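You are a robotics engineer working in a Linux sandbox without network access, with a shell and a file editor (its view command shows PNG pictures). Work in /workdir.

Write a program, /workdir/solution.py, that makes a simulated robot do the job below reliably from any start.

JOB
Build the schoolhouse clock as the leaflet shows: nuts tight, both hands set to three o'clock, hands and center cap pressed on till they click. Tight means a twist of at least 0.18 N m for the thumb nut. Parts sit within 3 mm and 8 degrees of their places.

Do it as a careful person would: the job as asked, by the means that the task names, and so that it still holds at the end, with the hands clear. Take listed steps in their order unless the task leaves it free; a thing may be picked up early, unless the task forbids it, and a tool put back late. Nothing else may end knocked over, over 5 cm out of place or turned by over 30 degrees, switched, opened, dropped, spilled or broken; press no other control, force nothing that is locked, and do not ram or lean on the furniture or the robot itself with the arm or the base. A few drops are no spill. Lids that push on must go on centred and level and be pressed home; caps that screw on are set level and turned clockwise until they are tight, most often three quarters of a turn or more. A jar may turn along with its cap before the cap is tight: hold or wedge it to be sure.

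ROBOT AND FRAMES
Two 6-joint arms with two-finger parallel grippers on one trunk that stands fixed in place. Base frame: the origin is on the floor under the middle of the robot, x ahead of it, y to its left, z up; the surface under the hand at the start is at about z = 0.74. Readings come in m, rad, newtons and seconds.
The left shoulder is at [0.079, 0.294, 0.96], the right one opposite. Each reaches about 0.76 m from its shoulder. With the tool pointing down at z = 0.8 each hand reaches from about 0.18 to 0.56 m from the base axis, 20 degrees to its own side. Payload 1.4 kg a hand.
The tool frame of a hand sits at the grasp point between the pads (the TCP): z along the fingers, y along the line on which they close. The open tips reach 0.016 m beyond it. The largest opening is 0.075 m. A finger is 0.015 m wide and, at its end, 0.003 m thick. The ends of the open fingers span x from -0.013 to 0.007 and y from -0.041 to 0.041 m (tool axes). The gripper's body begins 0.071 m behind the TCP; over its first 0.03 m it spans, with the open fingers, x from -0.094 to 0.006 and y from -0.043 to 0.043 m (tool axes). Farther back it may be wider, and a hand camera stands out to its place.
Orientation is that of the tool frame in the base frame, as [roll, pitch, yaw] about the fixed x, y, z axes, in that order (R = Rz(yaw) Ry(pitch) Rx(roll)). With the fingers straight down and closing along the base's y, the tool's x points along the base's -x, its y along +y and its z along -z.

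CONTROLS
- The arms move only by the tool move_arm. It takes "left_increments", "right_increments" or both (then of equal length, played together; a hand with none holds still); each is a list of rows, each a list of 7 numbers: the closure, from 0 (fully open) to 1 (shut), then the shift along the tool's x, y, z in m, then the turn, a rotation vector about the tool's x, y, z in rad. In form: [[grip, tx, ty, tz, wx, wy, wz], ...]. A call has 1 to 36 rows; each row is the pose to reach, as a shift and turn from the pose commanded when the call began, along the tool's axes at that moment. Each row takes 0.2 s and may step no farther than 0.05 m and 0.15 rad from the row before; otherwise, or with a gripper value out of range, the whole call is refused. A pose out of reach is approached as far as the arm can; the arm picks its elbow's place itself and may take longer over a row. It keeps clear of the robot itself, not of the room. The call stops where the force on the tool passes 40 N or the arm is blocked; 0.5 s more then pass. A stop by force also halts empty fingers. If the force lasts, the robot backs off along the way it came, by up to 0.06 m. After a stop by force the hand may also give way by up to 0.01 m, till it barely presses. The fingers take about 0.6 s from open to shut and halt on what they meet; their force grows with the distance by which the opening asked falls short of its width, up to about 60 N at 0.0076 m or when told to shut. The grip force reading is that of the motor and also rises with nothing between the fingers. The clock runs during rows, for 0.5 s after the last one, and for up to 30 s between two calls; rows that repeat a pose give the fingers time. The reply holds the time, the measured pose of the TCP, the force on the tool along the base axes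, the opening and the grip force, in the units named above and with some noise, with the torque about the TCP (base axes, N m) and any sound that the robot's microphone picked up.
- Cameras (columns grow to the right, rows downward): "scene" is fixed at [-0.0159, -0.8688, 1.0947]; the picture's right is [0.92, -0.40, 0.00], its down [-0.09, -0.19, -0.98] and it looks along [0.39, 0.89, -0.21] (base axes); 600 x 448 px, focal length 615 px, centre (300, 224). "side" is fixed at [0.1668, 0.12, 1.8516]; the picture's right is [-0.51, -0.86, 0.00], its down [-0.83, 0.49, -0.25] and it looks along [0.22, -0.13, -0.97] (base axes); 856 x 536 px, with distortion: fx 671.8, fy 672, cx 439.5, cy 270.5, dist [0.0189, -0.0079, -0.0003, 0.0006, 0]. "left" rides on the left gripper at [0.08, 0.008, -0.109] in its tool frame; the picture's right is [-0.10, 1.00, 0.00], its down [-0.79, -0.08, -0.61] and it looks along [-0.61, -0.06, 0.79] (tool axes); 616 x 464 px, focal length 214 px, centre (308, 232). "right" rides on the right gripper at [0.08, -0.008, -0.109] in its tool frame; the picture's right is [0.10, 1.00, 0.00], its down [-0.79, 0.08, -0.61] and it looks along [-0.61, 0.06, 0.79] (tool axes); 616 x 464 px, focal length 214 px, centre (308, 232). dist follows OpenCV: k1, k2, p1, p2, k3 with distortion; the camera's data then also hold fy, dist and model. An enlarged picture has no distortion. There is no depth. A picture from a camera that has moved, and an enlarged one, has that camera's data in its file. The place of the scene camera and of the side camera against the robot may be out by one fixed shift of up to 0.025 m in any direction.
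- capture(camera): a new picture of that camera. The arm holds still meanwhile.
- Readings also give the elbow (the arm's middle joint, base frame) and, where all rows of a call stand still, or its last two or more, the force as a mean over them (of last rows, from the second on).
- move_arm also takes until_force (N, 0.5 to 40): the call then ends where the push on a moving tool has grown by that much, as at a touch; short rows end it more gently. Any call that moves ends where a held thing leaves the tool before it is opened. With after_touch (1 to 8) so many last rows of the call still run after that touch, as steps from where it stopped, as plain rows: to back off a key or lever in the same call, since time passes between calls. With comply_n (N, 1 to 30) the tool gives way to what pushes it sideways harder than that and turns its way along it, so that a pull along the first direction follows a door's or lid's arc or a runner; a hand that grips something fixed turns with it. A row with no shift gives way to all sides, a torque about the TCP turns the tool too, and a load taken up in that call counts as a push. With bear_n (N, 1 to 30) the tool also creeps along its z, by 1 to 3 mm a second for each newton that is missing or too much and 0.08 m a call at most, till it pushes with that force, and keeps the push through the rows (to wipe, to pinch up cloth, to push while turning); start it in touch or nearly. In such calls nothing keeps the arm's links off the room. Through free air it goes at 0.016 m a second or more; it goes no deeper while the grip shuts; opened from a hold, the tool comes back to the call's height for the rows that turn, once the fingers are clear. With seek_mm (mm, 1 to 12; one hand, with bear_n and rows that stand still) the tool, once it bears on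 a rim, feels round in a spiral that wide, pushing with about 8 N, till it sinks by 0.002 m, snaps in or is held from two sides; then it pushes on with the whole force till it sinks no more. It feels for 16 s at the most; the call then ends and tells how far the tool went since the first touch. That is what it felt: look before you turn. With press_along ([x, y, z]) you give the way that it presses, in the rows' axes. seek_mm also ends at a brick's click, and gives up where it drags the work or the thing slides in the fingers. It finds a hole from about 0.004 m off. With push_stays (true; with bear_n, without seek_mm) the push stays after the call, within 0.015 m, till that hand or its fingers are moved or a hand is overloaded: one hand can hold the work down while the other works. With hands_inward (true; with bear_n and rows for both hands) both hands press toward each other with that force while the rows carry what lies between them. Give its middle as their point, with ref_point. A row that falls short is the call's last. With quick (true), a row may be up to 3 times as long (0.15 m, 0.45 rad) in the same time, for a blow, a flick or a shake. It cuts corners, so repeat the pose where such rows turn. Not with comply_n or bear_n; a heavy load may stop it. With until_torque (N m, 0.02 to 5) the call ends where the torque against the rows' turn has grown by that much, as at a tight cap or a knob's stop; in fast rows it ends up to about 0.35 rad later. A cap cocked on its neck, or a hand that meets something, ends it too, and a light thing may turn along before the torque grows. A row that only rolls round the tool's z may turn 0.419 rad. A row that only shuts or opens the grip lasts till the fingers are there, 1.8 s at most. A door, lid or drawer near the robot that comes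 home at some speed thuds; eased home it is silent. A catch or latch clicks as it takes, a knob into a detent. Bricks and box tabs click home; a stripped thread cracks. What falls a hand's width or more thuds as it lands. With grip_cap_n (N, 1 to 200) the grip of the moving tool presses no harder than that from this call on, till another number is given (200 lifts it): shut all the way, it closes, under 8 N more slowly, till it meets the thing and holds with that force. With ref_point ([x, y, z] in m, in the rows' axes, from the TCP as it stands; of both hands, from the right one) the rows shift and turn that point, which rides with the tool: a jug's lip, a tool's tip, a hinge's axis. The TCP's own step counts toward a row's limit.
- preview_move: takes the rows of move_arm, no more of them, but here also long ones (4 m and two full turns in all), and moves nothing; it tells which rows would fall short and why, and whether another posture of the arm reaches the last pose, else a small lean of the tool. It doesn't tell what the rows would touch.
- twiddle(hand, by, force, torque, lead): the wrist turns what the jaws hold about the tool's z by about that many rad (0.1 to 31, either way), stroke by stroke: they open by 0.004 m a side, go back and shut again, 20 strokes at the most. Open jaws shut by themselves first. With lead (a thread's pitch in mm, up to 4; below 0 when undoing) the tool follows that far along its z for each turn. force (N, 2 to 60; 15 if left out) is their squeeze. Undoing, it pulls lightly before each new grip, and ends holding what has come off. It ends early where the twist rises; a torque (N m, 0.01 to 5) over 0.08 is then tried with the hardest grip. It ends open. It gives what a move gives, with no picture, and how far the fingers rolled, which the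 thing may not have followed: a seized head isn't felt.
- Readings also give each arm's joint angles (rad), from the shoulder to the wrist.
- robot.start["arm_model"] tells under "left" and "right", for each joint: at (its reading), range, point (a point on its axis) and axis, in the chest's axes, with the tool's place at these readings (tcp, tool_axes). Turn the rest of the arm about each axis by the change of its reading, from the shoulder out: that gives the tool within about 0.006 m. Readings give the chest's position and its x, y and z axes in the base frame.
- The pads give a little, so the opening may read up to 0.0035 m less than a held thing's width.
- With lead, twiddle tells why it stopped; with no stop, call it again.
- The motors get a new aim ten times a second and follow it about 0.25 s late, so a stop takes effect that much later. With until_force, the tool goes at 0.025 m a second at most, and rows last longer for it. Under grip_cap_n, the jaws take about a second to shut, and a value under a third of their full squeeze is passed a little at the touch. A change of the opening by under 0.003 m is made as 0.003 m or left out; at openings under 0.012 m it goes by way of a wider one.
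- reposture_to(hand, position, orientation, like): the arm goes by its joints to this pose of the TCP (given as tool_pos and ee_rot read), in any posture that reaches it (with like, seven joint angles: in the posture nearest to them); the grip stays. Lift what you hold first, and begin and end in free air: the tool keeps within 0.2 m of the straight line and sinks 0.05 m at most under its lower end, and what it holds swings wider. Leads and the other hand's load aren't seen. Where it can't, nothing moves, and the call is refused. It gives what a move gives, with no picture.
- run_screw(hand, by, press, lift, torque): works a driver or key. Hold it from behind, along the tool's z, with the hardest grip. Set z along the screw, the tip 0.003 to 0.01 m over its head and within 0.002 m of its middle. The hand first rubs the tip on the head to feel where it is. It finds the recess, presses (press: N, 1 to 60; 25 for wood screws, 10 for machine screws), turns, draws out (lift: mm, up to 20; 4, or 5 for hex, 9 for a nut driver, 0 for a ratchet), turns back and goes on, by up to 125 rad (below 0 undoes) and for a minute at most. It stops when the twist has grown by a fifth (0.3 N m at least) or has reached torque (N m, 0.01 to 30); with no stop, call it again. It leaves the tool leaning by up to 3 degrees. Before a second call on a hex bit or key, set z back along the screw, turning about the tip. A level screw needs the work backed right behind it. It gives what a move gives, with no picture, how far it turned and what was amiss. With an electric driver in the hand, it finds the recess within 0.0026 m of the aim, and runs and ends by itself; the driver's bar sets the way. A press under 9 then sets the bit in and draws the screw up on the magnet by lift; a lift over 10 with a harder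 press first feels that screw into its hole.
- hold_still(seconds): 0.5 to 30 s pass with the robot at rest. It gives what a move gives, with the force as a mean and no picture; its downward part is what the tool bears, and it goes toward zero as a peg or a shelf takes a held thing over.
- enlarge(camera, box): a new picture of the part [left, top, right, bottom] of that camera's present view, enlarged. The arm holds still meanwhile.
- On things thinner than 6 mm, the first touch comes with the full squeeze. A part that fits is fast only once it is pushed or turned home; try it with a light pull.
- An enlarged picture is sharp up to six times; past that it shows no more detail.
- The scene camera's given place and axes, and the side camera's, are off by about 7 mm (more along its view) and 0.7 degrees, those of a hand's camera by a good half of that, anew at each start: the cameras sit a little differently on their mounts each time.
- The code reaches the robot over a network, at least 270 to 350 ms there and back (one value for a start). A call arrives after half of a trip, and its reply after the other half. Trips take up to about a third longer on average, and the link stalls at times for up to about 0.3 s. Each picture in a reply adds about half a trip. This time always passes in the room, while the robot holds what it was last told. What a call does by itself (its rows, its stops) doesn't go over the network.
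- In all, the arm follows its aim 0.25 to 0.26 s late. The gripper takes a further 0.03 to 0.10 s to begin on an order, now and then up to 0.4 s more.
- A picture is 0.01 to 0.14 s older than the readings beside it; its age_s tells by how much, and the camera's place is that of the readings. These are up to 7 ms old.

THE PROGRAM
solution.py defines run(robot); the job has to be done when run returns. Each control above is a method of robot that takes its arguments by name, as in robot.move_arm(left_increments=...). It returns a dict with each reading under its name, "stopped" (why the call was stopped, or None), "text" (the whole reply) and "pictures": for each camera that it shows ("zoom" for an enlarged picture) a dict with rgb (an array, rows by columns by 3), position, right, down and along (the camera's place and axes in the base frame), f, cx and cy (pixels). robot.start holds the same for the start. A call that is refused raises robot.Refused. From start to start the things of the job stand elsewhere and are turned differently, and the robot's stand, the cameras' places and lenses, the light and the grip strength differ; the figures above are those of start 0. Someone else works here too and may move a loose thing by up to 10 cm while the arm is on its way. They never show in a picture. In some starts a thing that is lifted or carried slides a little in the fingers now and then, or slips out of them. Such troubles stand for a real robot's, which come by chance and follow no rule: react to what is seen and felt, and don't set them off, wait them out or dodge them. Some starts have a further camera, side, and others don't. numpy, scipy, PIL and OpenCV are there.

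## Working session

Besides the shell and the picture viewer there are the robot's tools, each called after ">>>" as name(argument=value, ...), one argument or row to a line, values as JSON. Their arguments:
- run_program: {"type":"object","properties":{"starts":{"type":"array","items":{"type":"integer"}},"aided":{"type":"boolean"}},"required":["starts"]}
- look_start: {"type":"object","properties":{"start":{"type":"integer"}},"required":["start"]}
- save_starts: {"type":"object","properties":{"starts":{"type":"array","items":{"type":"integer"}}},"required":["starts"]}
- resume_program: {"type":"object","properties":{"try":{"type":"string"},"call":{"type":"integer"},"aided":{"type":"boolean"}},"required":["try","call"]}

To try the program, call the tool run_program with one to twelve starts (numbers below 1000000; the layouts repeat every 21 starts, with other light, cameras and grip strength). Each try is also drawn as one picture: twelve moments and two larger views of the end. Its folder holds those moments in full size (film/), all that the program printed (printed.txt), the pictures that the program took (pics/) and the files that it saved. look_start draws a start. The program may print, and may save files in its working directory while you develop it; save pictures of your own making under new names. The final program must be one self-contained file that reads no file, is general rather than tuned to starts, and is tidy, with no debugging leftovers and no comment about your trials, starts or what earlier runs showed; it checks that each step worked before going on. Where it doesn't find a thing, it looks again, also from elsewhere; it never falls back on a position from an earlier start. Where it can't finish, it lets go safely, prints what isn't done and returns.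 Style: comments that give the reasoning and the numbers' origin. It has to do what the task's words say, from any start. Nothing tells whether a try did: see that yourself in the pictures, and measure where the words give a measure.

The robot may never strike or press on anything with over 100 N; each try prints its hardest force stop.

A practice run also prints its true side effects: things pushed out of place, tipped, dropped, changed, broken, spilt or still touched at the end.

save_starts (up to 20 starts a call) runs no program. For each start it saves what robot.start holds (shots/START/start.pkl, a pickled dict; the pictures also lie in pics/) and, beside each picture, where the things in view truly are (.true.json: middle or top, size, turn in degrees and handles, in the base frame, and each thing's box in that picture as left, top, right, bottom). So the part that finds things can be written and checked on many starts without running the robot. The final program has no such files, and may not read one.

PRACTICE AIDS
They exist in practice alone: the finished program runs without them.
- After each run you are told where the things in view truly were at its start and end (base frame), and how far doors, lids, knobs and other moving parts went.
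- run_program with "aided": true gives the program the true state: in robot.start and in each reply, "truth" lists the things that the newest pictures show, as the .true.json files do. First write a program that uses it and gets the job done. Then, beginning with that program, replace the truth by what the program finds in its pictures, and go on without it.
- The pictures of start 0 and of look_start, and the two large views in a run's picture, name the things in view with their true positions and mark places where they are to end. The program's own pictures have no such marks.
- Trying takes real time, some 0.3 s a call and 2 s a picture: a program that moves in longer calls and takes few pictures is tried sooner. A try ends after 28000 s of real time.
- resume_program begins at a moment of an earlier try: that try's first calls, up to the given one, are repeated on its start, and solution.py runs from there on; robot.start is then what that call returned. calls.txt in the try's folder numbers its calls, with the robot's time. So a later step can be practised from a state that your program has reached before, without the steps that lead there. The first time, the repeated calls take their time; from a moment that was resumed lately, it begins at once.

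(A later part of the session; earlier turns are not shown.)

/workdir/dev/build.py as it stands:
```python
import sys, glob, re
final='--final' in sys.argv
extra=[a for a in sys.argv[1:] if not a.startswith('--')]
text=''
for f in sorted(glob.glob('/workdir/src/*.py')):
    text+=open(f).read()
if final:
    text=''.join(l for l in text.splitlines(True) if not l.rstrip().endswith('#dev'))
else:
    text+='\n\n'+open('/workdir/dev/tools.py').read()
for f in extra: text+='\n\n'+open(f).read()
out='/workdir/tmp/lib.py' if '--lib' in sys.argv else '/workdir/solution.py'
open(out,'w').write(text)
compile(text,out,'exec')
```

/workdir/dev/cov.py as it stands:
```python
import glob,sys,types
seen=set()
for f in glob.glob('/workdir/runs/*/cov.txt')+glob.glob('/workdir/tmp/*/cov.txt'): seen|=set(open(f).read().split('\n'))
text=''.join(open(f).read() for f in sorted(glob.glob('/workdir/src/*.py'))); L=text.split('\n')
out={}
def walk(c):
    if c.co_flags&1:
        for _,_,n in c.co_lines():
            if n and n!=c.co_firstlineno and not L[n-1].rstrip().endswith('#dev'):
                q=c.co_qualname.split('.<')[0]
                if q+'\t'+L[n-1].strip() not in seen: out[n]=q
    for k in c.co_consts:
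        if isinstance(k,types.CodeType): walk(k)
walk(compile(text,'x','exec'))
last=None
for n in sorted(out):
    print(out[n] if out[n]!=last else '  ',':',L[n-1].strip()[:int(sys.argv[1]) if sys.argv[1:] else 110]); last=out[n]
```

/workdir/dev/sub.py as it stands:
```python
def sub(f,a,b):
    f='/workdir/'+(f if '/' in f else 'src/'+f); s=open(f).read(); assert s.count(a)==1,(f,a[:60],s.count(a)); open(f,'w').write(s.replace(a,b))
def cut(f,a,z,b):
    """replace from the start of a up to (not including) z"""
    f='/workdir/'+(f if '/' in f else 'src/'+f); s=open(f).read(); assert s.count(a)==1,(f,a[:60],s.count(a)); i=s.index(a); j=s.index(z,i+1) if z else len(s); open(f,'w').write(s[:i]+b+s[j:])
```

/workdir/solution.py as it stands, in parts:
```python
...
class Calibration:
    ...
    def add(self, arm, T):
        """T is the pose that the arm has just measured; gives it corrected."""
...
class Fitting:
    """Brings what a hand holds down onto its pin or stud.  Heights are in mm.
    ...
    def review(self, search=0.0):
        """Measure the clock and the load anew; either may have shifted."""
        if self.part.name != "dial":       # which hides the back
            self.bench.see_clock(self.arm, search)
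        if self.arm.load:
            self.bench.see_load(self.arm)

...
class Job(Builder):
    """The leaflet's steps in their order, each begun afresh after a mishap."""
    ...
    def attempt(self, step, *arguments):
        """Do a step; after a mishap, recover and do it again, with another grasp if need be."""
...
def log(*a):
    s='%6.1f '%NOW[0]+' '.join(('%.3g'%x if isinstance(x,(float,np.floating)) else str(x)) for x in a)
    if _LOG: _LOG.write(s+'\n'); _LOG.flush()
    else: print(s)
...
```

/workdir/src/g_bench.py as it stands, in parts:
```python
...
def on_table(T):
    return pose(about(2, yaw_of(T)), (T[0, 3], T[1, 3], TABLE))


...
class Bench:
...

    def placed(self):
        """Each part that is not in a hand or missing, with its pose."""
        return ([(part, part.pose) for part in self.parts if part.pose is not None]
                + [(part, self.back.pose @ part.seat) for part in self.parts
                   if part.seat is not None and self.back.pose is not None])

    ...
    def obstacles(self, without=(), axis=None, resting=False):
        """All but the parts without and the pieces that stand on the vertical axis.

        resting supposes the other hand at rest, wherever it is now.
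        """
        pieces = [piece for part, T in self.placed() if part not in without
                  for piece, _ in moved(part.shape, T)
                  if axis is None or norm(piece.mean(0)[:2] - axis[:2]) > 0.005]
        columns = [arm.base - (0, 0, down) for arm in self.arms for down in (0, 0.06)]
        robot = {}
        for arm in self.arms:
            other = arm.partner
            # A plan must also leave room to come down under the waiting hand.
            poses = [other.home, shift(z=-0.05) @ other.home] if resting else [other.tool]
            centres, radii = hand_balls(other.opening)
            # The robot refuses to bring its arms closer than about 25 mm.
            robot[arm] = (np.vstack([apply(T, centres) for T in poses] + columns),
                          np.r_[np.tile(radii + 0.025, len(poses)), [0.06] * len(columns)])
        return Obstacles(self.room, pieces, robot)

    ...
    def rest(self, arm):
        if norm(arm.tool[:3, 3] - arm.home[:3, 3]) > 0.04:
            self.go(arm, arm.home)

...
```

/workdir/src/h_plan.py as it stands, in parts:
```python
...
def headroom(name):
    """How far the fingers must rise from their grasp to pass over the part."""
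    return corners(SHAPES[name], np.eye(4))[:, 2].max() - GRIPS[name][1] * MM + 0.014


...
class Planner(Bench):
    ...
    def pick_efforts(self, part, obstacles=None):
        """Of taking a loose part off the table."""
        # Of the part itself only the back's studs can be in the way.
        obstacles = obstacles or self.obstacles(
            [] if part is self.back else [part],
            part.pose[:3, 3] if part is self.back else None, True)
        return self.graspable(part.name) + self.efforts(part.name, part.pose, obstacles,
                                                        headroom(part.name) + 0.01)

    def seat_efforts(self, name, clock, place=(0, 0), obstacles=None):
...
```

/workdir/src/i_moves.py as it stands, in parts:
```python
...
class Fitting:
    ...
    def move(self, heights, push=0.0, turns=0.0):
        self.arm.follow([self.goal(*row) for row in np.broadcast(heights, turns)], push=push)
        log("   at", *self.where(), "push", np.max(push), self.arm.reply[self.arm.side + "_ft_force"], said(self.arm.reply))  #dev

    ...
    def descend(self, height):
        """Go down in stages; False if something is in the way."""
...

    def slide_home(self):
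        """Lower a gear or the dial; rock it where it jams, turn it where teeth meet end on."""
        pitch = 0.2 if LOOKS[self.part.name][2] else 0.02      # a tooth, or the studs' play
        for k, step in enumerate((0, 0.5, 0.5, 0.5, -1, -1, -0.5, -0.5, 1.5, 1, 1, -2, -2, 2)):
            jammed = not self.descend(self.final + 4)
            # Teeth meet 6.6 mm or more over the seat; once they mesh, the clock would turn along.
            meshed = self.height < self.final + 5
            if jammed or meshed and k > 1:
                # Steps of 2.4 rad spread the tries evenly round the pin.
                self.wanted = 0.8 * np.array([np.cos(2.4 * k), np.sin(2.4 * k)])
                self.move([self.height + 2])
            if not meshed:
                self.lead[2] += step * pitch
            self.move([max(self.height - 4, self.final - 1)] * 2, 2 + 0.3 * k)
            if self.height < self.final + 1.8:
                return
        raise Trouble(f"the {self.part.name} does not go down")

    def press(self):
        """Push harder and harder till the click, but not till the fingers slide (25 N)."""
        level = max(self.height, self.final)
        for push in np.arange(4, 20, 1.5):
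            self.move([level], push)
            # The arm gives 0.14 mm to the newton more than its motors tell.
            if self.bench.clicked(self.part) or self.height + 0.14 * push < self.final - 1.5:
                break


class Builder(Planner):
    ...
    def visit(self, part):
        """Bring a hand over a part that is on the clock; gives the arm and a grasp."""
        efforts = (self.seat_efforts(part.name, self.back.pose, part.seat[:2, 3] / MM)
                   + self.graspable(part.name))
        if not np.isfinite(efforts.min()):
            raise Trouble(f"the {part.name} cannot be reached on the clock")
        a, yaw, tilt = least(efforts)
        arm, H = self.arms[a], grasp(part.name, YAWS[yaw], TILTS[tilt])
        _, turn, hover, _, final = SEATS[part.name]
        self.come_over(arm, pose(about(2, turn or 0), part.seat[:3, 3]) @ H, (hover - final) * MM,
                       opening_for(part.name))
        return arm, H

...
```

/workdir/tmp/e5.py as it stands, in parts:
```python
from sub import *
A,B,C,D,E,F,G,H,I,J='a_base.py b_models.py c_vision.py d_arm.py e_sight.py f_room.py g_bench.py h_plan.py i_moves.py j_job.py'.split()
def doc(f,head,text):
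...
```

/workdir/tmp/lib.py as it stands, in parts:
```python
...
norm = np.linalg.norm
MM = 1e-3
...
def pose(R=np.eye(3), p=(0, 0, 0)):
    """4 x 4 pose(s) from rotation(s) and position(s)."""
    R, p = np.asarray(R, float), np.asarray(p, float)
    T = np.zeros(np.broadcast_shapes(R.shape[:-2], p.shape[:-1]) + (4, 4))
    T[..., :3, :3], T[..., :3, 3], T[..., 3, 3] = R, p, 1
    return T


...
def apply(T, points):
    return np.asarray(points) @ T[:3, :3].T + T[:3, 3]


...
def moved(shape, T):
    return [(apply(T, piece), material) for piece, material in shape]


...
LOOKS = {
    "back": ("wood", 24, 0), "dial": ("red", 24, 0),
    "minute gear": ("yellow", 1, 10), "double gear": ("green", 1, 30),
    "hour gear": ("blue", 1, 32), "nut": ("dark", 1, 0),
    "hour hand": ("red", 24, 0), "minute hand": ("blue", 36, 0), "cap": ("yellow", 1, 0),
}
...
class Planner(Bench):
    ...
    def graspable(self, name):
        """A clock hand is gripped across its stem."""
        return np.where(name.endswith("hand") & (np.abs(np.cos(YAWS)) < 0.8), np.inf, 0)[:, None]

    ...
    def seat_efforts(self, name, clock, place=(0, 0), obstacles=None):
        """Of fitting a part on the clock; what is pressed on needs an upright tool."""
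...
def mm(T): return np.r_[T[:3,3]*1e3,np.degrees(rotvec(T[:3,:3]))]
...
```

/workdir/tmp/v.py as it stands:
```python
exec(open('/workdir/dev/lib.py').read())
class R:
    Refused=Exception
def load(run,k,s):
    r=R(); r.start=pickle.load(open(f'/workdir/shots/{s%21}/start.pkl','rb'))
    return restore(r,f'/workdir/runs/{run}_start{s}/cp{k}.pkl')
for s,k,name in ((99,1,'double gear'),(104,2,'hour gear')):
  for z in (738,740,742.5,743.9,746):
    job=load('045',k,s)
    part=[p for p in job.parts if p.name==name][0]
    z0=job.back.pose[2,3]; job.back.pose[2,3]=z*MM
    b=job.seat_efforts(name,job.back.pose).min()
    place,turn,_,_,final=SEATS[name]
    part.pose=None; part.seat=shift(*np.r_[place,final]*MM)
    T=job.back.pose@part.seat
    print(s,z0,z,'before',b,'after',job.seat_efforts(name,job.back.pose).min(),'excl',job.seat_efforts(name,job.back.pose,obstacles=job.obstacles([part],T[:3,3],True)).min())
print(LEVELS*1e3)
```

```bash
cd /workdir && cat dev/x23.py; cat dev/sub.py; grep -n "LOOKS = " -A14 src/*.py | cut -c1-150; python3 dev/cov.py | cut -c1-150
```

```text
_START=int(os.path.basename(os.getcwd()).split('start')[-1]) if 'start' in os.path.basename(os.getcwd()) else 0
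def _press(self):
    self.move([max(self.height, self.final)], 3)
Fitting.press=_press
def _nut(self):
    for p in self.parts:
        if p.name=='nut': p.done=True
Job.fit_nut=_nut
_init=Fitting.__init__; _seen=set()
def _init2(self,bench,arm,part,place,turn):
    if _START%2 and part.name.endswith('hand') and part.name not in _seen: turn=turn+(0.17 if _START%4==1 else -0.17)
    _seen.add(part.name); _init(self,bench,arm,part,place,turn)
Fitting.__init__=_init2
def sub(f,a,b):
    f='/workdir/'+(f if '/' in f else 'src/'+f); s=open(f).read(); assert s.count(a)==1,(f,a[:60],s.count(a)); open(f,'w').write(s.replace(a,b))
def cut(f,a,z,b):
    """replace from the start of a up to (not including) z"""
    f='/workdir/'+(f if '/' in f else 'src/'+f); s=open(f).read(); assert s.count(a)==1,(f,a[:60],s.count(a)); i=s.index(a); j=s.index(z,i+1) if z else len(s); open(f,'w').write(s[:i]+b+s[j:])
src/e_sight.py:6:LOOKS = {
src/e_sight.py-7-    "back": ("wood", 24, 0), "dial": ("red", 24, 0),
src/e_sight.py-8-    "minute gear": ("yellow", 1, 10), "double gear": ("green", 1, 30),
src/e_sight.py-9-    "hour gear": ("blue", 1, 32), "nut": ("dark", 1, 0),
src/e_sight.py-10-    "hour hand": ("red", 24, 0), "minute hand": ("blue", 36, 0), "cap": ("yellow", 1, 0),
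src/e_sight.py-11-}
src/e_sight.py-12-LARGE = ("back", "dial")
src/e_sight.py-13-REACH = 0.80       # the arms reach 0.76; what lies farther cannot belong to the job
src/e_sight.py-14-
src/e_sight.py-15-
src/e_sight.py-16-def find_mount(arm):
src/e_sight.py-17-    """Place the camera against the open fingers, which it always sees; True if done."""
src/e_sight.py-18-    fingers = finger_shape(arm.width)
src/e_sight.py-19-    view = arm.look(apply(arm.tool, [(x, y, z) for x in (-0.02, 0.01) for y in (-0.045, 0.045)
src/e_sight.py-20-                                     for z in (-0.012, TIP_Z)]), 1.25)
--
src/g_bench.py:9:OUTLOOKS = ((0.6, 0.26, 0.3, 0.24), (0.55, 0.42, 0.6, 0.22), (0.2, 0.24, 0.3, 0.26),
src/g_bench.py-10-            (0.3, 0.36, 0.45, 0.2), (0.8, 0.34, 0.3, 0.17), (0.3, 0.22, 0, 0.17),
src/g_bench.py-11-            (0.5, 0.5, 0.7, 0.18))
src/g_bench.py-12-# Roll, tilt and distance of the views of the back that calibrate an arm.
src/g_bench.py-13-POSTURES = ((0, 0.35, 0.28), (1.3, 0.25, 0.17), (-1.3, 0.25, 0.17), (0, 0, 0.12), (0.5, 0.7, 0.2))
src/g_bench.py-14-# How far (m, rad) a pose may be from its guess: before calibration, and after.
src/g_bench.py-15-UNSURE = (0.02, 0.02, 0.02, 0.06, 0.06, 0.15)
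src/g_bench.py-16-LYING = (0.01, 0.01, 0.002, 0.004, 0.004, 0.3)
src/g_bench.py-17-
src/g_bench.py-18-
src/g_bench.py-19-def extent(name):
src/g_bench.py-20-    """The radius of a part about its bore."""
src/g_bench.py-21-    return norm(corners(SHAPES[name], np.eye(4))[:, :2], axis=1).max()
src/g_bench.py-22-
src/g_bench.py-23-
wheel : radii = (root / 2 - 0.5, (root + tip) / 4, tip / 2)
   : tooth = prism([(r, s * w / 2) for r, w in zip(radii, widths) for s in (-1, 1)], 0, height)
   : return [tooth @ about(2, 2 * np.pi * k / teeth) for k in range(teeth)] + [
   : cylinder(root, 0, height)]
clock_hand : return [prism([(x, s * stem / 2) for x in (hub / 2 - 2, neck) for s in (-1, 1)], 0, 2.65),
   : prism([(neck, -barb / 2), (tip, 0), (neck, barb / 2)], 0, 2.65),
   : cylinder(hub, 0, 8.3, 0.55)]
white_balance : return np.ones(3, np.float32)
outline : return np.zeros((0, 3)), np.zeros((0, 2)), np.zeros(0, str)
Arm.call : except self.robot.Refused as refusal:
   : raise Trouble(f"{control} was refused: {refusal}") from refusal
Arm.play : break
   : self.astray = True
   : raise Trouble(f"the {self.side} arm fell short")
Arm.travel : self.astray = True
   : raise Trouble(f"the {self.side} arm did not arrive")
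place_in : return T, 0.0
Bench.go : raise Trouble("there is no clear way")
Bench.survey : part.pose = None
Bench.calibrate : raise Trouble("the clock's back is nowhere to be seen")
   : raise Trouble(f"the {arm.side} hand's camera could not be calibrated")
Bench.search : if self.missing(self.parts):
   : raise Trouble("not found: " + ", ".join(p.name for p in self.missing(self.parts)))
Bench.see_load : raise Trouble(f"the {part.name} is not in the fingers")
Planner.plan_drag : return None
Planner.plan_station : raise Trouble("there is no place within reach to build the clock")
Planner.in_the_way : return False
Fitting.find_hole : raise Trouble(f"the {self.part.name} does not find its place")
Builder.close_in : raise Trouble("something is in the fingers' way")
Builder.grip : raise Trouble(f"the fingers missed the {part.name}")
Builder.prepare : self.drag(part, *drag)
   : break
   : raise Trouble(f"the {part.name} cannot be reached")
Builder.set_up : raise Trouble(f"the {part.name} cannot be moved out of the way")
   : raise Trouble("the back cannot be reached")
Builder.slide_clock : raise Trouble("the clock cannot be reached")
Builder.take_again : fitting.review(0.015)
   : fitting.move(height, 8 * self.clicked(part), np.linspace(wrong, 0, 4))
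Builder.tamp : T = pose(tool_axes(yaw_of(arm.tool[:3, :3] @ DOWN)), rim)
   : if self.clicked(part):
   : if not self.clicked(part):
   : raise Trouble(f"the {part.name} does not click")
Builder.see_fitted : self.go(arm, lookout(arm, apply(self.back.pose, part.seat[:3, 3]), roll, 0.2, 0.08))
   : self.see_clock(arm)
   : if part.fast:                      # the click or the twist has told that it is there
   : part.seat = None
   : raise Trouble(f"the {part.name} is not on the clock")
Builder.inspect : raise Trouble(f"the {part.name} sits too high")
Builder.fit_nut : return self.inspect(self.visit(nut)[0], nut)
   : raise Trouble("no stud can be reached")
   : self.go(arm, stroke_poses(arm, stud + (0, 0, 0.02), 0), NUT_OPENING)
   : self.see_clock(arm)
   : arm.glide(stroke_poses(arm, apply(self.back.pose, nut.seat[:3, 3] + (0, 0, 0.006)), 0))
Builder.start_nut : nut.seat = None
   : fitting.move(fitting.entry + 7, 0, turns[::-1])
   : fitting.rule_out(offset, 0.8)
   : raise Trouble("the nut does not take the thread")
Builder.screw_down : raise Trouble("the nut does not get tight")
Job.recover : return
Job.fit : return
   : elif self.dial.done:
   : self.slide_clock(pose(on_table(self.back.pose)[:3, :3], np.r_[self.station, TABLE]))
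Job.finish : self.fit_part(minute)
Job.give_up : self.put(arm, self.plan_parking(arm))
```

```bash
cd /workdir && cat > tmp/e.py <<'E'
from sub import *
cut('i_moves.py','    def slide_home(self):','    def press(self):','''    def slide_home(self):
        """Lower a gear or the dial.  Where it catches, lift it, turn it and shift it a little."""
        pitch = 0.2 if LOOKS[self.part.name][2] else 0.02      # a tooth, or the studs' play
        for k in range(14):
            self.descend(self.final + 4)
            self.move([max(self.height - 4, self.final - 1)] * 2, 2 + 0.3 * k)
            if self.height < self.final + 1.8:
                return
            # Teeth that rest on teeth would drag those along, so the lift comes first.
            clear = min(self.height + 5, self.entry - 4)
            self.move([clear])
            # Steps of 2.4 rad spread the tries evenly round the pin, and over a tooth.
            self.lead[2] += 0.6 * pitch * np.cos(2.4 * k)
            self.move([clear])
            self.wanted = 0.8 * np.array([np.cos(2.4 * k), np.sin(2.4 * k)])

''')
sub('i_moves.py','''        efforts = (self.seat_efforts(part.name, self.back.pose, part.seat[:2, 3] / MM)
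                   + self.graspable(part.name))
''','''        obstacles = self.obstacles([part], apply(self.back.pose, part.seat[:3, 3]), True)
        efforts = (self.seat_efforts(part.name, self.back.pose, part.seat[:2, 3] / MM, obstacles)
                   + self.graspable(part.name))
''')
sub('g_bench.py','''        resting supposes the other hand at rest, wherever it is now.
        """
        pieces = [piece for part, T in self.placed() if part not in without
                  for piece, _ in moved(part.shape, T)
                  if axis is None or norm(piece.mean(0)[:2] - axis[:2]) > 0.005]
''','''        planning supposes the other hand at rest, wherever it is now, and takes
        heights from the table's, since those that are measured vary by 5 mm.
        """
        pieces = [piece for part, T in self.placed(on_table if planning else np.array)
                  if part not in without for piece, _ in moved(part.shape, T)
                  if axis is None or norm(piece.mean(0)[:2] - axis[:2]) > 0.005]
''')
sub('g_bench.py','''    def placed(self):
        """Each part that is not in a hand or missing, with its pose."""
        return ([(part, part.pose) for part in self.parts if part.pose is not None]
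                + [(part, self.back.pose @ part.seat) for part in self.parts
''','''    def placed(self, level=np.array):
        """Each part that is not in a hand or missing, with its pose (as level makes it)."""
        return ([(part, level(part.pose)) for part in self.parts if part.pose is not None]
                + [(part, level(self.back.pose) @ part.seat) for part in self.parts
''')
E
PYTHONPATH=dev python3 tmp/e.py; grep -n "resting" src/*.py
```

```text
src/g_bench.py:60:    def obstacles(self, without=(), axis=None, resting=False):
src/g_bench.py:74:            poses = [other.home, shift(z=-0.05) @ other.home] if resting else [other.tool]
src/h_plan.py:152:        obstacles = obstacles or self.obstacles(axis=T[:3, 3], resting=True)
src/h_plan.py:192:        obstacles = self.obstacles([part], resting=True)
src/h_plan.py:218:        obstacles = self.obstacles([part], resting=True)
src/h_plan.py:325:            obstacles, self.back.pose = self.obstacles(resting=True), present
src/i_moves.py:280:        bare = self.obstacles(self.parts, resting=True)
src/i_moves.py:294:        there = self.efforts("back", clock, self.obstacles([self.back], resting=True),
src/i_moves.py:311:                                   resting=True)
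```

```bash
cd /workdir && sed -i 's/resting/planning/g' src/*.py && cat > tmp/e.py <<'E'
from sub import *
sub('h_plan.py','''        return self.graspable(part.name) + self.efforts(part.name, part.pose, obstacles,
                                                        headroom(part.name) + 0.01)
''','''        return self.graspable(part.name) + self.efforts(part.name, on_table(part.pose), obstacles,
                                                        headroom(part.name) + 0.01)
''')
E
PYTHONPATH=dev python3 tmp/e.py; sed -n 50,80p src/g_bench.py
cat > dev/x24.py <<'E'
# gears only: repeat the lowering, and once let go with the teeth end on
_START=int(os.path.basename(os.getcwd()).split('start')[-1]) if 'start' in os.path.basename(os.getcwd()) else 0
_home=Fitting.slide_home; _rng=np.random.default_rng(_START); _seen=set()
def _home2(self):
    name=self.part.name
    _home(self); log('HOME',name,self.height)
    if name in _seen or name not in ('double gear','hour gear'): return
    _seen.add(name)
    for k in range(4):
        top=self.entry-(4 if name=='double gear' else 6)
        self.move(np.linspace(self.height,top,6)[1:],0); self.move([top]); self.lead[2]=_rng.uniform(-.1,.1); self.move([top])
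        self.review()
        log('CAUGHT',name,'again')
        if k==3:
            if name=='double gear': self.move([self.entry-7],0)
            else: self.descend(27)
            log('LEFT',name,self.height); return
        _home(self); log('HOME',name,self.height)
Fitting.slide_home=_home2
def _assemble(self):
    for part in self.parts[2:5]+[self.dial]:
        while not part.done: self.attempt(self.fit, part)
    for p in self.parts: p.done=True
    for arm in self.arms: self.rest(arm)
Job.assemble=_assemble
E
python3 dev/build.py dev/x24.py; python3 dev/build.py --lib; python3 tmp/v.py | head -12; python3 dev/build.py dev/x24.py; tail -30 solution.py | head -8
```

```text
        self.room = None

    def placed(self, level=np.array):
        """Each part that is not in a hand or missing, with its pose (as level makes it)."""
        return ([(part, level(part.pose)) for part in self.parts if part.pose is not None]
                + [(part, level(self.back.pose) @ part.seat) for part in self.parts
                   if part.seat is not None and self.back.pose is not None])

    # Getting about

    def obstacles(self, without=(), axis=None, planning=False):
        """All but the parts without and the pieces that stand on the vertical axis.

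        planning supposes the other hand at rest, wherever it is now, and takes
        heights from the table's, since those that are measured vary by 5 mm.
        """
        pieces = [piece for part, T in self.placed(on_table if planning else np.array)
                  if part not in without for piece, _ in moved(part.shape, T)
                  if axis is None or norm(piece.mean(0)[:2] - axis[:2]) > 0.005]
        columns = [arm.base - (0, 0, down) for arm in self.arms for down in (0, 0.06)]
        robot = {}
        for arm in self.arms:
            other = arm.partner
            # A plan must also leave room to come down under the waiting hand.
            poses = [other.home, shift(z=-0.05) @ other.home] if planning else [other.tool]
            centres, radii = hand_balls(other.opening)
            # The robot refuses to bring its arms closer than about 25 mm.
            robot[arm] = (np.vstack([apply(T, centres) for T in poses] + columns),
                          np.r_[np.tile(radii + 0.025, len(poses)), [0.06] * len(columns)])
        return Obstacles(self.room, pieces, robot)

99 0.7416623094655845 738 before 0.01980813868228733 after 0.4430441041722801 excl 0.01980813868228733
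99 0.7416623094655845 740 before 0.01980813868228733 after 0.4430441041722801 excl 0.01980813868228733
99 0.7416623094655845 742.5 before 0.01980813868228733 after 0.4430441041722801 excl 0.01980813868228733
99 0.7416623094655845 743.9 before 0.01980813868228733 after 0.4430441041722801 excl 0.01980813868228733
99 0.7416623094655845 746 before 0.01980813868228733 after 0.4430441041722801 excl 0.01980813868228733
104 0.74092525907036 738 before 0.03504872366651915 after 0.4440408993654361 excl 0.03504872366651915
104 0.74092525907036 740 before 0.03504872366651915 after 0.4440408993654361 excl 0.03504872366651915
104 0.74092525907036 742.5 before 0.03504872366651915 after 0.4440408993654361 excl 0.03504872366651915
104 0.74092525907036 743.9 before 0.03504872366651915 after 0.4440408993654361 excl 0.03504872366651915
104 0.74092525907036 746 before 0.03504872366651915 after 0.4440408993654361 excl 0.03504872366651915
[  3.    8.5  12.   16.   23.   31.   38.   47.   62.   80.  100.  130.  160.  200.  250. ]
        if code.co_filename.endswith('solution.py'): _COV.write(code.co_qualname.split('.<')[0]+'\t'+_SRC[n-1].strip()+'\n'); _COV.flush()
        return _sys.monitoring.DISABLE
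    _sys.monitoring.use_tool_id(1,'cov'); _sys.monitoring.register_callback(1,_sys.monitoring.events.LINE,_line); _sys.monitoring.set_events(1,_sys.monitoring.events.LINE)


# gears only: repeat the lowering, and once let go with the teeth end on
_START=int(os.path.basename(os.getcwd()).split('start')[-1]) if 'start' in os.path.basename(os.getcwd()) else 0
_home=Fitting.slide_home; _rng=np.random.default_rng(_START); _seen=set()
```

>>> run_program(
  starts=[99,104,102,97,64,66,83,85,95,103],
)

```text
start 99: the program ran to its end; ended at 758 s after 519 calls; force stops 0; side effects: none; picture: runs/046_start99/film.png
truly, at the start (base frame, m): clock back middle [0.478, 0.026, 0.77], turned -7.0 degrees; minute gear middle [0.509, -0.113, 0.763], turned -145.0 degrees; double gear middle [0.628, 0.06, 0.747], turned 83.0 degrees; hour gear middle [0.597, -0.127, 0.755], turned -23.0 degrees; clock dial middle [0.427, 0.242, 0.746], turned 96.0 degrees; thumb nut middle [0.421, -0.134, 0.745], turned 26.0 degrees; thumb nut middle [0.664, -0.181, 0.745], turned 94.0 degrees; thumb nut middle [0.341, 0.02, 0.745], turned 116.0 degrees; short hour hand middle [0.501, -0.193, 0.744], turned 48.0 degrees; long minute hand middle [0.334, -0.057, 0.744], turned 156.0 degrees; center cap middle [0.44, -0.236, 0.745], turned 84.0 degrees; blue bead middle [0.415, -0.316, 0.748], turned -90.0 degrees; yellow bead middle [0.481, -0.316, 0.748], turned -90.0 degrees; yellow bead middle [0.415, -0.382, 0.748], turned -90.0 degrees; red bead middle [0.547, -0.316, 0.748], turned -90.0 degrees; blue bead middle [0.481, -0.382, 0.748], turned -90.0 degrees
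truly, at the end (base frame, m): clock back middle [0.387, -0.067, 0.77], turned -6.0 degrees; minute gear middle [0.384, -0.088, 0.771], turned 134.0 degrees; double gear middle [0.416, -0.092, 0.755], turned 116.0 degrees; hour gear middle [0.384, -0.088, 0.77], turned -16.0 degrees; clock dial middle [0.386, -0.068, 0.77], turned -6.0 degrees; thumb nut middle [0.347, -0.478, 0.745], turned -34.0 degrees; thumb nut middle [0.664, -0.181, 0.745], turned 94.0 degrees; thumb nut middle [0.341, 0.02, 0.745], turned 116.0 degrees; short hour hand middle [0.501, -0.193, 0.744], turned 48.0 degrees; long minute hand middle [0.332, -0.276, 0.744], turned 6.0 degrees; center cap middle [0.44, -0.236, 0.745], turned 84.0 degrees; blue bead middle [0.415, -0.316, 0.748], turned -90.0 degrees; yellow bead middle [0.415, -0.382, 0.748], turned -90.0 degrees; red bead middle [0.415, -0.448, 0.748], turned -90.0 degrees; yellow bead middle [0.481, -0.316, 0.748], turned -90.0 degrees; blue bead middle [0.481, -0.382, 0.748], turned -90.0 degrees
trouble: 332 the double gear sits too high
trouble: 665 the hour gear sits too high
The clock is built.

start 104: the program ran to its end; ended at 630 s after 444 calls; force stops 0; side effects: none; picture: runs/046_start104/film.png
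truly, at the start (base frame, m): clock back middle [0.442, 0.126, 0.77], turned -98.0 degrees; minute gear middle [0.272, 0.136, 0.763], turned 65.0 degrees; double gear middle [0.622, -0.259, 0.747], turned -163.0 degrees; hour gear middle [0.305, -0.022, 0.755], turned -166.0 degrees; clock dial middle [0.502, 0.333, 0.746], turned -96.0 degrees; thumb nut middle [0.489, -0.034, 0.745], turned 86.0 degrees; thumb nut middle [0.28, -0.111, 0.745], turned -160.0 degrees; thumb nut middle [0.285, 0.186, 0.745], turned -51.0 degrees; short hour hand middle [0.425, -0.125, 0.744], turned 92.0 degrees; long minute hand middle [0.314, 0.348, 0.744], turned 137.0 degrees; center cap middle [0.557, -0.003, 0.745], turned -158.0 degrees; blue bead middle [0.365, -0.216, 0.748], turned -90.0 degrees; yellow bead middle [0.431, -0.216, 0.748], turned -90.0 degrees; yellow bead middle [0.365, -0.282, 0.748], turned -90.0 degrees; blue bead middle [0.431, -0.282, 0.748], turned -90.0 degrees; red bead middle [0.497, -0.216, 0.748], turned -90.0 degrees
truly, at the end (base frame, m): clock back middle [0.408, 0.081, 0.77], turned -99.0 degrees; minute gear middle [0.387, 0.084, 0.771], turned 53.0 degrees; double gear middle [0.382, 0.052, 0.755], turned -90.0 degrees; hour gear middle [0.387, 0.084, 0.77], turned -101.0 degrees; clock dial middle [0.407, 0.081, 0.77], turned -99.0 degrees; thumb nut middle [0.489, -0.034, 0.745], turned 86.0 degrees; thumb nut middle [0.28, -0.111, 0.745], turned -160.0 degrees; thumb nut middle [0.285, 0.186, 0.745], turned -51.0 degrees; short hour hand middle [0.425, -0.125, 0.744], turned 92.0 degrees; long minute hand middle [0.314, 0.348, 0.744], turned 137.0 degrees; center cap middle [0.557, -0.003, 0.745], turned -158.0 degrees; yellow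 bead middle [0.365, -0.282, 0.748], turned -90.0 degrees; red bead middle [0.365, -0.348, 0.748], turned -90.0 degrees; blue bead middle [0.365, -0.216, 0.748], turned -90.0 degrees; blue bead middle [0.431, -0.282, 0.748], turned -90.0 degrees; green bead middle [0.431, -0.348, 0.748], turned -90.0 degrees
trouble: 239 the double gear sits too high
trouble: 288 moved meanwhile: hour gear
trouble: 542 the hour gear sits too high
The clock is built.

start 102: the program ran to its end; ended at 792 s after 520 calls; force stops 0; side effects: none; picture: runs/046_start102/film.png
truly, at the start (base frame, m): clock back middle [0.531, 0.02, 0.77], turned -90.0 degrees; minute gear middle [0.713, -0.245, 0.763], turned 126.0 degrees; double gear middle [0.582, -0.19, 0.747], turned -169.0 degrees; hour gear middle [0.494, -0.152, 0.755], turned 152.0 degrees; clock dial middle [0.545, 0.232, 0.746], turned 100.0 degrees; thumb nut middle [0.496, -0.267, 0.745], turned -114.0 degrees; thumb nut middle [0.375, -0.258, 0.745], turned -12.0 degrees; thumb nut middle [0.408, 0.046, 0.745], turned 99.0 degrees; short hour hand middle [0.658, 0.021, 0.744], turned 91.0 degrees; long minute hand middle [0.354, -0.014, 0.744], turned -19.0 degrees; center cap middle [0.396, 0.114, 0.745], turned -164.0 degrees; blue bead middle [0.415, -0.316, 0.748], turned -90.0 degrees; yellow bead middle [0.481, -0.316, 0.748], turned -90.0 degrees; yellow bead middle [0.415, -0.382, 0.748], turned -90.0 degrees; red bead middle [0.547, -0.316, 0.748], turned -90.0 degrees; blue bead middle [0.481, -0.382, 0.748], turned -90.0 degrees
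truly, at the end (base frame, m): clock back middle [0.412, -0.045, 0.77], turned -31.0 degrees; minute gear middle [0.402, -0.063, 0.771], turned 150.0 degrees; double gear middle [0.429, -0.08, 0.755], turned 75.0 degrees; hour gear middle [0.401, -0.063, 0.77], turned 120.0 degrees; clock dial middle [0.411, -0.046, 0.77], turned -31.0 degrees; thumb nut middle [0.496, -0.267, 0.745], turned -114.0 degrees; thumb nut middle [0.375, -0.258, 0.745], turned -12.0 degrees; thumb nut middle [0.334, 0.066, 0.745], turned 105.0 degrees; short hour hand middle [0.624, -0.051, 0.744], turned 87.0 degrees; long minute hand middle [0.359, -0.448, 0.744], turned -124.0 degrees; center cap middle [0.396, 0.114, 0.745], turned -164.0 degrees; blue bead middle [0.415, -0.316, 0.748], turned -90.0 degrees; yellow bead middle [0.415, -0.382, 0.748], turned -90.0 degrees; red bead middle [0.415, -0.448, 0.748], turned -90.0 degrees; yellow bead middle [0.481, -0.316, 0.748], turned -90.0 degrees; blue bead middle [0.481, -0.382, 0.748], turned -90.0 degrees
trouble: 52 the right arm fell short
trouble: 57 the right arm fell short
trouble: 203 the nut is not where it was
The clock is built.

start 97: the program ran to its end; ended at 721 s after 473 calls; force stops 0; side effects: none; picture: runs/046_start97/film.png
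truly, at the start (base frame, m): clock back middle [0.595, 0.167, 0.77], turned -176.0 degrees; minute gear middle [0.469, 0.137, 0.763], turned 10.0 degrees; double gear middle [0.391, -0.084, 0.747], turned 13.0 degrees; hour gear middle [0.565, -0.01, 0.755], turned -177.0 degrees; clock dial middle [0.557, 0.41, 0.746], turned -31.0 degrees; thumb nut middle [0.362, 0.051, 0.745], turned 135.0 degrees; thumb nut middle [0.52, -0.118, 0.745], turned -99.0 degrees; thumb nut middle [0.393, 0.117, 0.745], turned -116.0 degrees; short hour hand middle [0.479, 0.026, 0.744], turned 161.0 degrees; long minute hand middle [0.358, 0.345, 0.744], turned -58.0 degrees; center cap middle [0.377, -0.021, 0.745], turned -121.0 degrees; top bar middle [0.4, -0.45, 0.748], turned -90.0 degrees; middle beam middle [0.465, -0.45, 0.746], turned -90.0 degrees; red bead middle [0.415, -0.298, 0.748], turned -90.0 degrees; green bead middle [0.481, -0.298, 0.748], turned -90.0 degrees; yellow bead middle [0.415, -0.232, 0.748], turned -90.0 degrees
truly, at the end (base frame, m): clock back middle [0.421, 0.077, 0.77], turned -140.0 degrees; minute gear middle [0.407, 0.093, 0.771], turned 35.0 degrees; double gear middle [0.382, 0.072, 0.755], turned 66.0 degrees; hour gear middle [0.408, 0.094, 0.77], turned -145.0 degrees; clock dial middle [0.419, 0.078, 0.77], turned -140.0 degrees; thumb nut middle [0.343, 0.396, 0.745], turned -165.0 degrees; thumb nut middle [0.52, -0.118, 0.745], turned -99.0 degrees; thumb nut middle [0.368, 0.255, 0.745], turned -102.0 degrees; short hour hand middle [0.444, 0.298, 0.744], turned -154.0 degrees; long minute hand middle [0.358, 0.345, 0.744], turned -58.0 degrees; center cap middle [0.377, -0.021, 0.745], turned -121.0 degrees; red bead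 middle [0.415, -0.298, 0.748], turned -90.0 degrees; yellow bead middle [0.415, -0.232, 0.748], turned -90.0 degrees; blue bead middle [0.415, -0.166, 0.748], turned -90.0 degrees; top bar middle [0.4, -0.45, 0.748], turned -90.0 degrees; green bead middle [0.481, -0.298, 0.748], turned -90.0 degrees
trouble: 362 the double gear sits too high
The clock is built.

start 64: the program ran to its end; ended at 827 s after 533 calls; force stops 0; side effects: none; picture: runs/046_start64/film.png
truly, at the start (base frame, m): clock back middle [0.587, 0.066, 0.77], turned -93.0 degrees; minute gear middle [0.355, 0.152, 0.763], turned -99.0 degrees; double gear middle [0.646, 0.291, 0.747], turned 170.0 degrees; hour gear middle [0.587, -0.139, 0.755], turned 84.0 degrees; clock dial middle [0.512, 0.334, 0.746], turned 0.0 degrees; thumb nut middle [0.38, -0.151, 0.745], turned -90.0 degrees; thumb nut middle [0.507, -0.097, 0.745], turned 68.0 degrees; thumb nut middle [0.435, 0.158, 0.745], turned -145.0 degrees; short hour hand middle [0.369, 0.075, 0.744], turned -65.0 degrees; long minute hand middle [0.378, 0.249, 0.744], turned 132.0 degrees; center cap middle [0.423, 0.053, 0.745], turned -152.0 degrees; blue bead middle [0.415, -0.216, 0.748], turned -90.0 degrees; yellow bead middle [0.481, -0.216, 0.748], turned -90.0 degrees; yellow bead middle [0.415, -0.282, 0.748], turned -90.0 degrees; blue bead middle [0.481, -0.282, 0.748], turned -90.0 degrees; red bead middle [0.547, -0.216, 0.748], turned -90.0 degrees
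truly, at the end (base frame, m): clock back middle [0.423, -0.069, 0.77], turned -110.0 degrees; minute gear middle [0.404, -0.062, 0.771], turned 115.0 degrees; double gear middle [0.393, -0.092, 0.755], turned 66.0 degrees; hour gear middle [0.404, -0.062, 0.77], turned 115.0 degrees; clock dial middle [0.422, -0.068, 0.77], turned -110.0 degrees; thumb nut middle [0.324, -0.212, 0.745], turned -90.0 degrees; thumb nut middle [0.355, -0.304, 0.745], turned -37.0 degrees; thumb nut middle [0.435, 0.158, 0.745], turned -145.0 degrees; short hour hand middle [0.369, 0.075, 0.744], turned -65.0 degrees; long minute hand middle [0.378, 0.249, 0.744], turned 132.0 degrees; center cap middle [0.335, 0.058, 0.745], turned 149.0 degrees; yellow bead middle [0.415, -0.282, 0.748], turned -90.0 degrees; red bead middle [0.415, -0.348, 0.748], turned -90.0 degrees; blue bead middle [0.415, -0.216, 0.748], turned -90.0 degrees; blue bead middle [0.481, -0.282, 0.748], turned -90.0 degrees; green bead middle [0.481, -0.348, 0.748], turned -90.0 degrees
trouble: 106 the nut is not where it was
The clock is built.

start 66: the program ran to its end; ended at 645 s after 448 calls; force stops 0; side effects: none; picture: runs/046_start66/film.png
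truly, at the start (base frame, m): clock back middle [0.445, 0.134, 0.77], turned 0.0 degrees; minute gear middle [0.61, 0.045, 0.763], turned -128.0 degrees; double gear middle [0.557, -0.025, 0.747], turned 71.0 degrees; hour gear middle [0.537, -0.128, 0.755], turned -82.0 degrees; clock dial middle [0.591, 0.338, 0.746], turned -98.0 degrees; thumb nut middle [0.579, 0.106, 0.745], turned -43.0 degrees; thumb nut middle [0.453, -0.031, 0.745], turned -159.0 degrees; thumb nut middle [0.432, -0.105, 0.745], turned 120.0 degrees; short hour hand middle [0.665, -0.118, 0.744], turned -131.0 degrees; long minute hand middle [0.376, 0.344, 0.744], turned -29.0 degrees; center cap middle [0.582, 0.21, 0.745], turned 62.0 degrees; top bar middle [0.4, -0.5, 0.748], turned -90.0 degrees; red bead middle [0.415, -0.348, 0.748], turned -90.0 degrees; yellow bead middle [0.415, -0.282, 0.748], turned -90.0 degrees; middle beam middle [0.465, -0.5, 0.746], turned -90.0 degrees; green bead middle [0.481, -0.348, 0.748], turned -90.0 degrees
truly, at the end (base frame, m): clock back middle [0.414, 0.099, 0.77], turned -64.0 degrees; minute gear middle [0.396, 0.09, 0.771], turned -145.0 degrees; double gear middle [0.41, 0.061, 0.755], turned 142.0 degrees; hour gear middle [0.396, 0.09, 0.77], turned -14.0 degrees; clock dial middle [0.412, 0.099, 0.77], turned -64.0 degrees; thumb nut middle [0.579, 0.106, 0.745], turned -43.0 degrees; thumb nut middle [0.453, -0.031, 0.745], turned -159.0 degrees; thumb nut middle [0.432, -0.105, 0.745], turned 120.0 degrees; short hour hand middle [0.665, -0.118, 0.744], turned -131.0 degrees; long minute hand middle [0.376, 0.344, 0.744], turned -29.0 degrees; center cap middle [0.582, 0.21, 0.745], turned 62.0 degrees; yellow bead middle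 [0.415, -0.282, 0.748], turned -90.0 degrees; red bead middle [0.415, -0.348, 0.748], turned -90.0 degrees; blue bead middle [0.415, -0.216, 0.748], turned -90.0 degrees; blue bead middle [0.481, -0.282, 0.748], turned -90.0 degrees; green bead middle [0.481, -0.348, 0.748], turned -90.0 degrees
The clock is built.

start 83: the program ran to its end; ended at 506 s after 369 calls; force stops 0; side effects: none; picture: runs/046_start83/film.png
truly, at the start (base frame, m): clock back middle [0.442, 0.126, 0.77], turned -98.0 degrees; minute gear middle [0.272, 0.136, 0.763], turned 65.0 degrees; double gear middle [0.622, -0.259, 0.747], turned -163.0 degrees; hour gear middle [0.305, -0.022, 0.755], turned -166.0 degrees; clock dial middle [0.502, 0.333, 0.746], turned -96.0 degrees; thumb nut middle [0.489, -0.034, 0.745], turned 86.0 degrees; thumb nut middle [0.28, -0.111, 0.745], turned -160.0 degrees; thumb nut middle [0.285, 0.186, 0.745], turned -51.0 degrees; short hour hand middle [0.425, -0.125, 0.744], turned 92.0 degrees; long minute hand middle [0.314, 0.348, 0.744], turned 137.0 degrees; center cap middle [0.557, -0.003, 0.745], turned -158.0 degrees; blue bead middle [0.365, -0.216, 0.748], turned -90.0 degrees; yellow bead middle [0.431, -0.216, 0.748], turned -90.0 degrees; yellow bead middle [0.365, -0.282, 0.748], turned -90.0 degrees; blue bead middle [0.431, -0.282, 0.748], turned -90.0 degrees; red bead middle [0.497, -0.216, 0.748], turned -90.0 degrees
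truly, at the end (base frame, m): clock back middle [0.415, 0.093, 0.77], turned -99.0 degrees; minute gear middle [0.394, 0.096, 0.771], turned 32.0 degrees; double gear middle [0.39, 0.064, 0.755], turned -130.0 degrees; hour gear middle [0.394, 0.096, 0.77], turned 179.0 degrees; clock dial middle [0.414, 0.093, 0.77], turned -98.0 degrees; thumb nut middle [0.489, -0.034, 0.745], turned 86.0 degrees; thumb nut middle [0.28, -0.111, 0.745], turned -160.0 degrees; thumb nut middle [0.285, 0.186, 0.745], turned -51.0 degrees; short hour hand middle [0.425, -0.125, 0.744], turned 92.0 degrees; long minute hand middle [0.314, 0.348, 0.744], turned 137.0 degrees; center cap middle [0.557, -0.003, 0.745], turned -158.0 degrees; yellow bead middle [0.365, -0.282, 0.748], turned -90.0 degrees; red bead middle [0.365, -0.348, 0.748], turned -90.0 degrees; blue bead middle [0.365, -0.216, 0.748], turned -90.0 degrees; blue bead middle [0.431, -0.282, 0.748], turned -90.0 degrees; green bead middle [0.431, -0.348, 0.748], turned -90.0 degrees
The clock is built.

start 85: the program ran to its end; ended at 668 s after 442 calls; force stops 0; side effects: none; picture: runs/046_start85/film.png
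truly, at the start (base frame, m): clock back middle [0.587, 0.066, 0.77], turned -93.0 degrees; minute gear middle [0.355, 0.152, 0.763], turned -99.0 degrees; double gear middle [0.646, 0.291, 0.747], turned 170.0 degrees; hour gear middle [0.587, -0.139, 0.755], turned 84.0 degrees; clock dial middle [0.512, 0.334, 0.746], turned 0.0 degrees; thumb nut middle [0.38, -0.151, 0.745], turned -90.0 degrees; thumb nut middle [0.507, -0.097, 0.745], turned 68.0 degrees; thumb nut middle [0.435, 0.158, 0.745], turned -145.0 degrees; short hour hand middle [0.369, 0.075, 0.744], turned -65.0 degrees; long minute hand middle [0.378, 0.249, 0.744], turned 132.0 degrees; center cap middle [0.423, 0.053, 0.745], turned -152.0 degrees; red bead middle [0.415, -0.348, 0.748], turned -90.0 degrees; top bar middle [0.4, -0.5, 0.748], turned -90.0 degrees; yellow bead middle [0.415, -0.282, 0.748], turned -90.0 degrees; middle beam middle [0.465, -0.5, 0.746], turned -90.0 degrees; green bead middle [0.481, -0.348, 0.748], turned -90.0 degrees
truly, at the end (base frame, m): clock back middle [0.419, -0.075, 0.77], turned -122.0 degrees; minute gear middle [0.401, -0.064, 0.771], turned 123.0 degrees; double gear middle [0.384, -0.091, 0.755], turned 61.0 degrees; hour gear middle [0.401, -0.064, 0.77], turned 126.0 degrees; clock dial middle [0.417, -0.074, 0.77], turned -122.0 degrees; thumb nut middle [0.353, -0.222, 0.745], turned -105.0 degrees; thumb nut middle [0.355, -0.281, 0.745], turned -37.0 degrees; thumb nut middle [0.435, 0.158, 0.745], turned -145.0 degrees; short hour hand middle [0.369, 0.075, 0.744], turned -65.0 degrees; long minute hand middle [0.378, 0.249, 0.744], turned 132.0 degrees; center cap middle [0.335, 0.057, 0.745], turned 148.0 degrees; yellow bead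 middle [0.415, -0.282, 0.748], turned -90.0 degrees; red bead middle [0.415, -0.348, 0.748], turned -90.0 degrees; blue bead middle [0.415, -0.216, 0.748], turned -90.0 degrees; blue bead middle [0.481, -0.282, 0.748], turned -90.0 degrees; green bead middle [0.481, -0.348, 0.748], turned -90.0 degrees
The clock is built.

start 95: the program ran to its end; ended at 592 s after 399 calls; force stops 0; side effects: none; picture: runs/046_start95/film.png
truly, at the start (base frame, m): clock back middle [0.481, 0.128, 0.77], turned -89.0 degrees; minute gear middle [0.629, 0.146, 0.763], turned -14.0 degrees; double gear middle [0.321, 0.067, 0.747], turned -120.0 degrees; hour gear middle [0.523, -0.117, 0.755], turned 3.0 degrees; clock dial middle [0.459, 0.314, 0.746], turned -93.0 degrees; thumb nut middle [0.347, 0.137, 0.745], turned 110.0 degrees; thumb nut middle [0.579, -0.028, 0.745], turned 37.0 degrees; thumb nut middle [0.334, 0.188, 0.745], turned -60.0 degrees; short hour hand middle [0.626, -0.136, 0.744], turned -30.0 degrees; long minute hand middle [0.305, 0.254, 0.744], turned -79.0 degrees; center cap middle [0.328, -0.016, 0.745], turned -68.0 degrees; blue bead middle [0.365, -0.216, 0.748], turned -90.0 degrees; yellow bead middle [0.431, -0.216, 0.748], turned -90.0 degrees; yellow bead middle [0.365, -0.282, 0.748], turned -90.0 degrees; blue bead middle [0.431, -0.282, 0.748], turned -90.0 degrees; red bead middle [0.497, -0.216, 0.748], turned -90.0 degrees
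truly, at the end (base frame, m): clock back middle [0.378, -0.047, 0.77], turned -84.0 degrees; minute gear middle [0.357, -0.049, 0.771], turned -46.0 degrees; double gear middle [0.36, -0.081, 0.755], turned 144.0 degrees; hour gear middle [0.357, -0.049, 0.77], turned -40.0 degrees; clock dial middle [0.376, -0.046, 0.77], turned -84.0 degrees; thumb nut middle [0.347, 0.137, 0.745], turned 110.0 degrees; thumb nut middle [0.579, -0.028, 0.745], turned 37.0 degrees; thumb nut middle [0.334, 0.188, 0.745], turned -60.0 degrees; short hour hand middle [0.626, -0.136, 0.744], turned -30.0 degrees; long minute hand middle [0.305, 0.254, 0.744], turned -79.0 degrees; center cap middle [0.297, -0.295, 0.745], turned -113.0 degrees; yellow bead middle [0.365, -0.282, 0.748], turned -90.0 degrees; red bead middle [0.365, -0.348, 0.748], turned -90.0 degrees; blue bead middle [0.365, -0.216, 0.748], turned -90.0 degrees; blue bead middle [0.431, -0.282, 0.748], turned -90.0 degrees; green bead middle [0.431, -0.348, 0.748], turned -90.0 degrees
The clock is built.

start 103: the program ran to its end; ended at 717 s after 467 calls; force stops 0; side effects: none; picture: runs/046_start103/film.png
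truly, at the start (base frame, m): clock back middle [0.547, 0.126, 0.77], turned -104.0 degrees; minute gear middle [0.536, -0.067, 0.763], turned 169.0 degrees; double gear middle [0.662, -0.089, 0.747], turned -86.0 degrees; hour gear middle [0.713, -0.219, 0.755], turned 47.0 degrees; clock dial middle [0.586, 0.341, 0.746], turned -79.0 degrees; thumb nut middle [0.353, 0.161, 0.745], turned 21.0 degrees; thumb nut middle [0.373, 0.011, 0.745], turned -123.0 degrees; thumb nut middle [0.416, -0.082, 0.745], turned -164.0 degrees; short hour hand middle [0.47, -0.045, 0.744], turned -72.0 degrees; long minute hand middle [0.414, 0.28, 0.744], turned 102.0 degrees; center cap middle [0.359, 0.096, 0.745], turned -92.0 degrees; top bar middle [0.4, -0.5, 0.748], turned -90.0 degrees; red bead middle [0.415, -0.348, 0.748], turned -90.0 degrees; yellow bead middle [0.415, -0.282, 0.748], turned -90.0 degrees; middle beam middle [0.465, -0.5, 0.746], turned -90.0 degrees; green bead middle [0.481, -0.348, 0.748], turned -90.0 degrees
truly, at the end (base frame, m): clock back middle [0.389, -0.096, 0.77], turned -114.0 degrees; minute gear middle [0.37, -0.087, 0.771], turned -165.0 degrees; double gear middle [0.357, -0.117, 0.755], turned -37.0 degrees; hour gear middle [0.37, -0.088, 0.77], turned 104.0 degrees; clock dial middle [0.387, -0.095, 0.77], turned -114.0 degrees; thumb nut middle [0.353, 0.161, 0.745], turned 21.0 degrees; thumb nut middle [0.353, -0.29, 0.745], turned -167.0 degrees; thumb nut middle [0.329, -0.195, 0.745], turned -178.0 degrees; short hour hand middle [0.347, -0.358, 0.744], turned -132.0 degrees; long minute hand middle [0.414, 0.28, 0.744], turned 102.0 degrees; center cap middle [0.359, 0.096, 0.745], turned -92.0 degrees; yellow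 bead middle [0.415, -0.282, 0.748], turned -90.0 degrees; red bead middle [0.415, -0.348, 0.748], turned -90.0 degrees; blue bead middle [0.415, -0.216, 0.748], turned -90.0 degrees; blue bead middle [0.481, -0.282, 0.748], turned -90.0 degrees; green bead middle [0.481, -0.348, 0.748], turned -90.0 degrees
trouble: 374 the double gear sits too high
trouble: 571 the hour gear sits too high
The clock is built.
```

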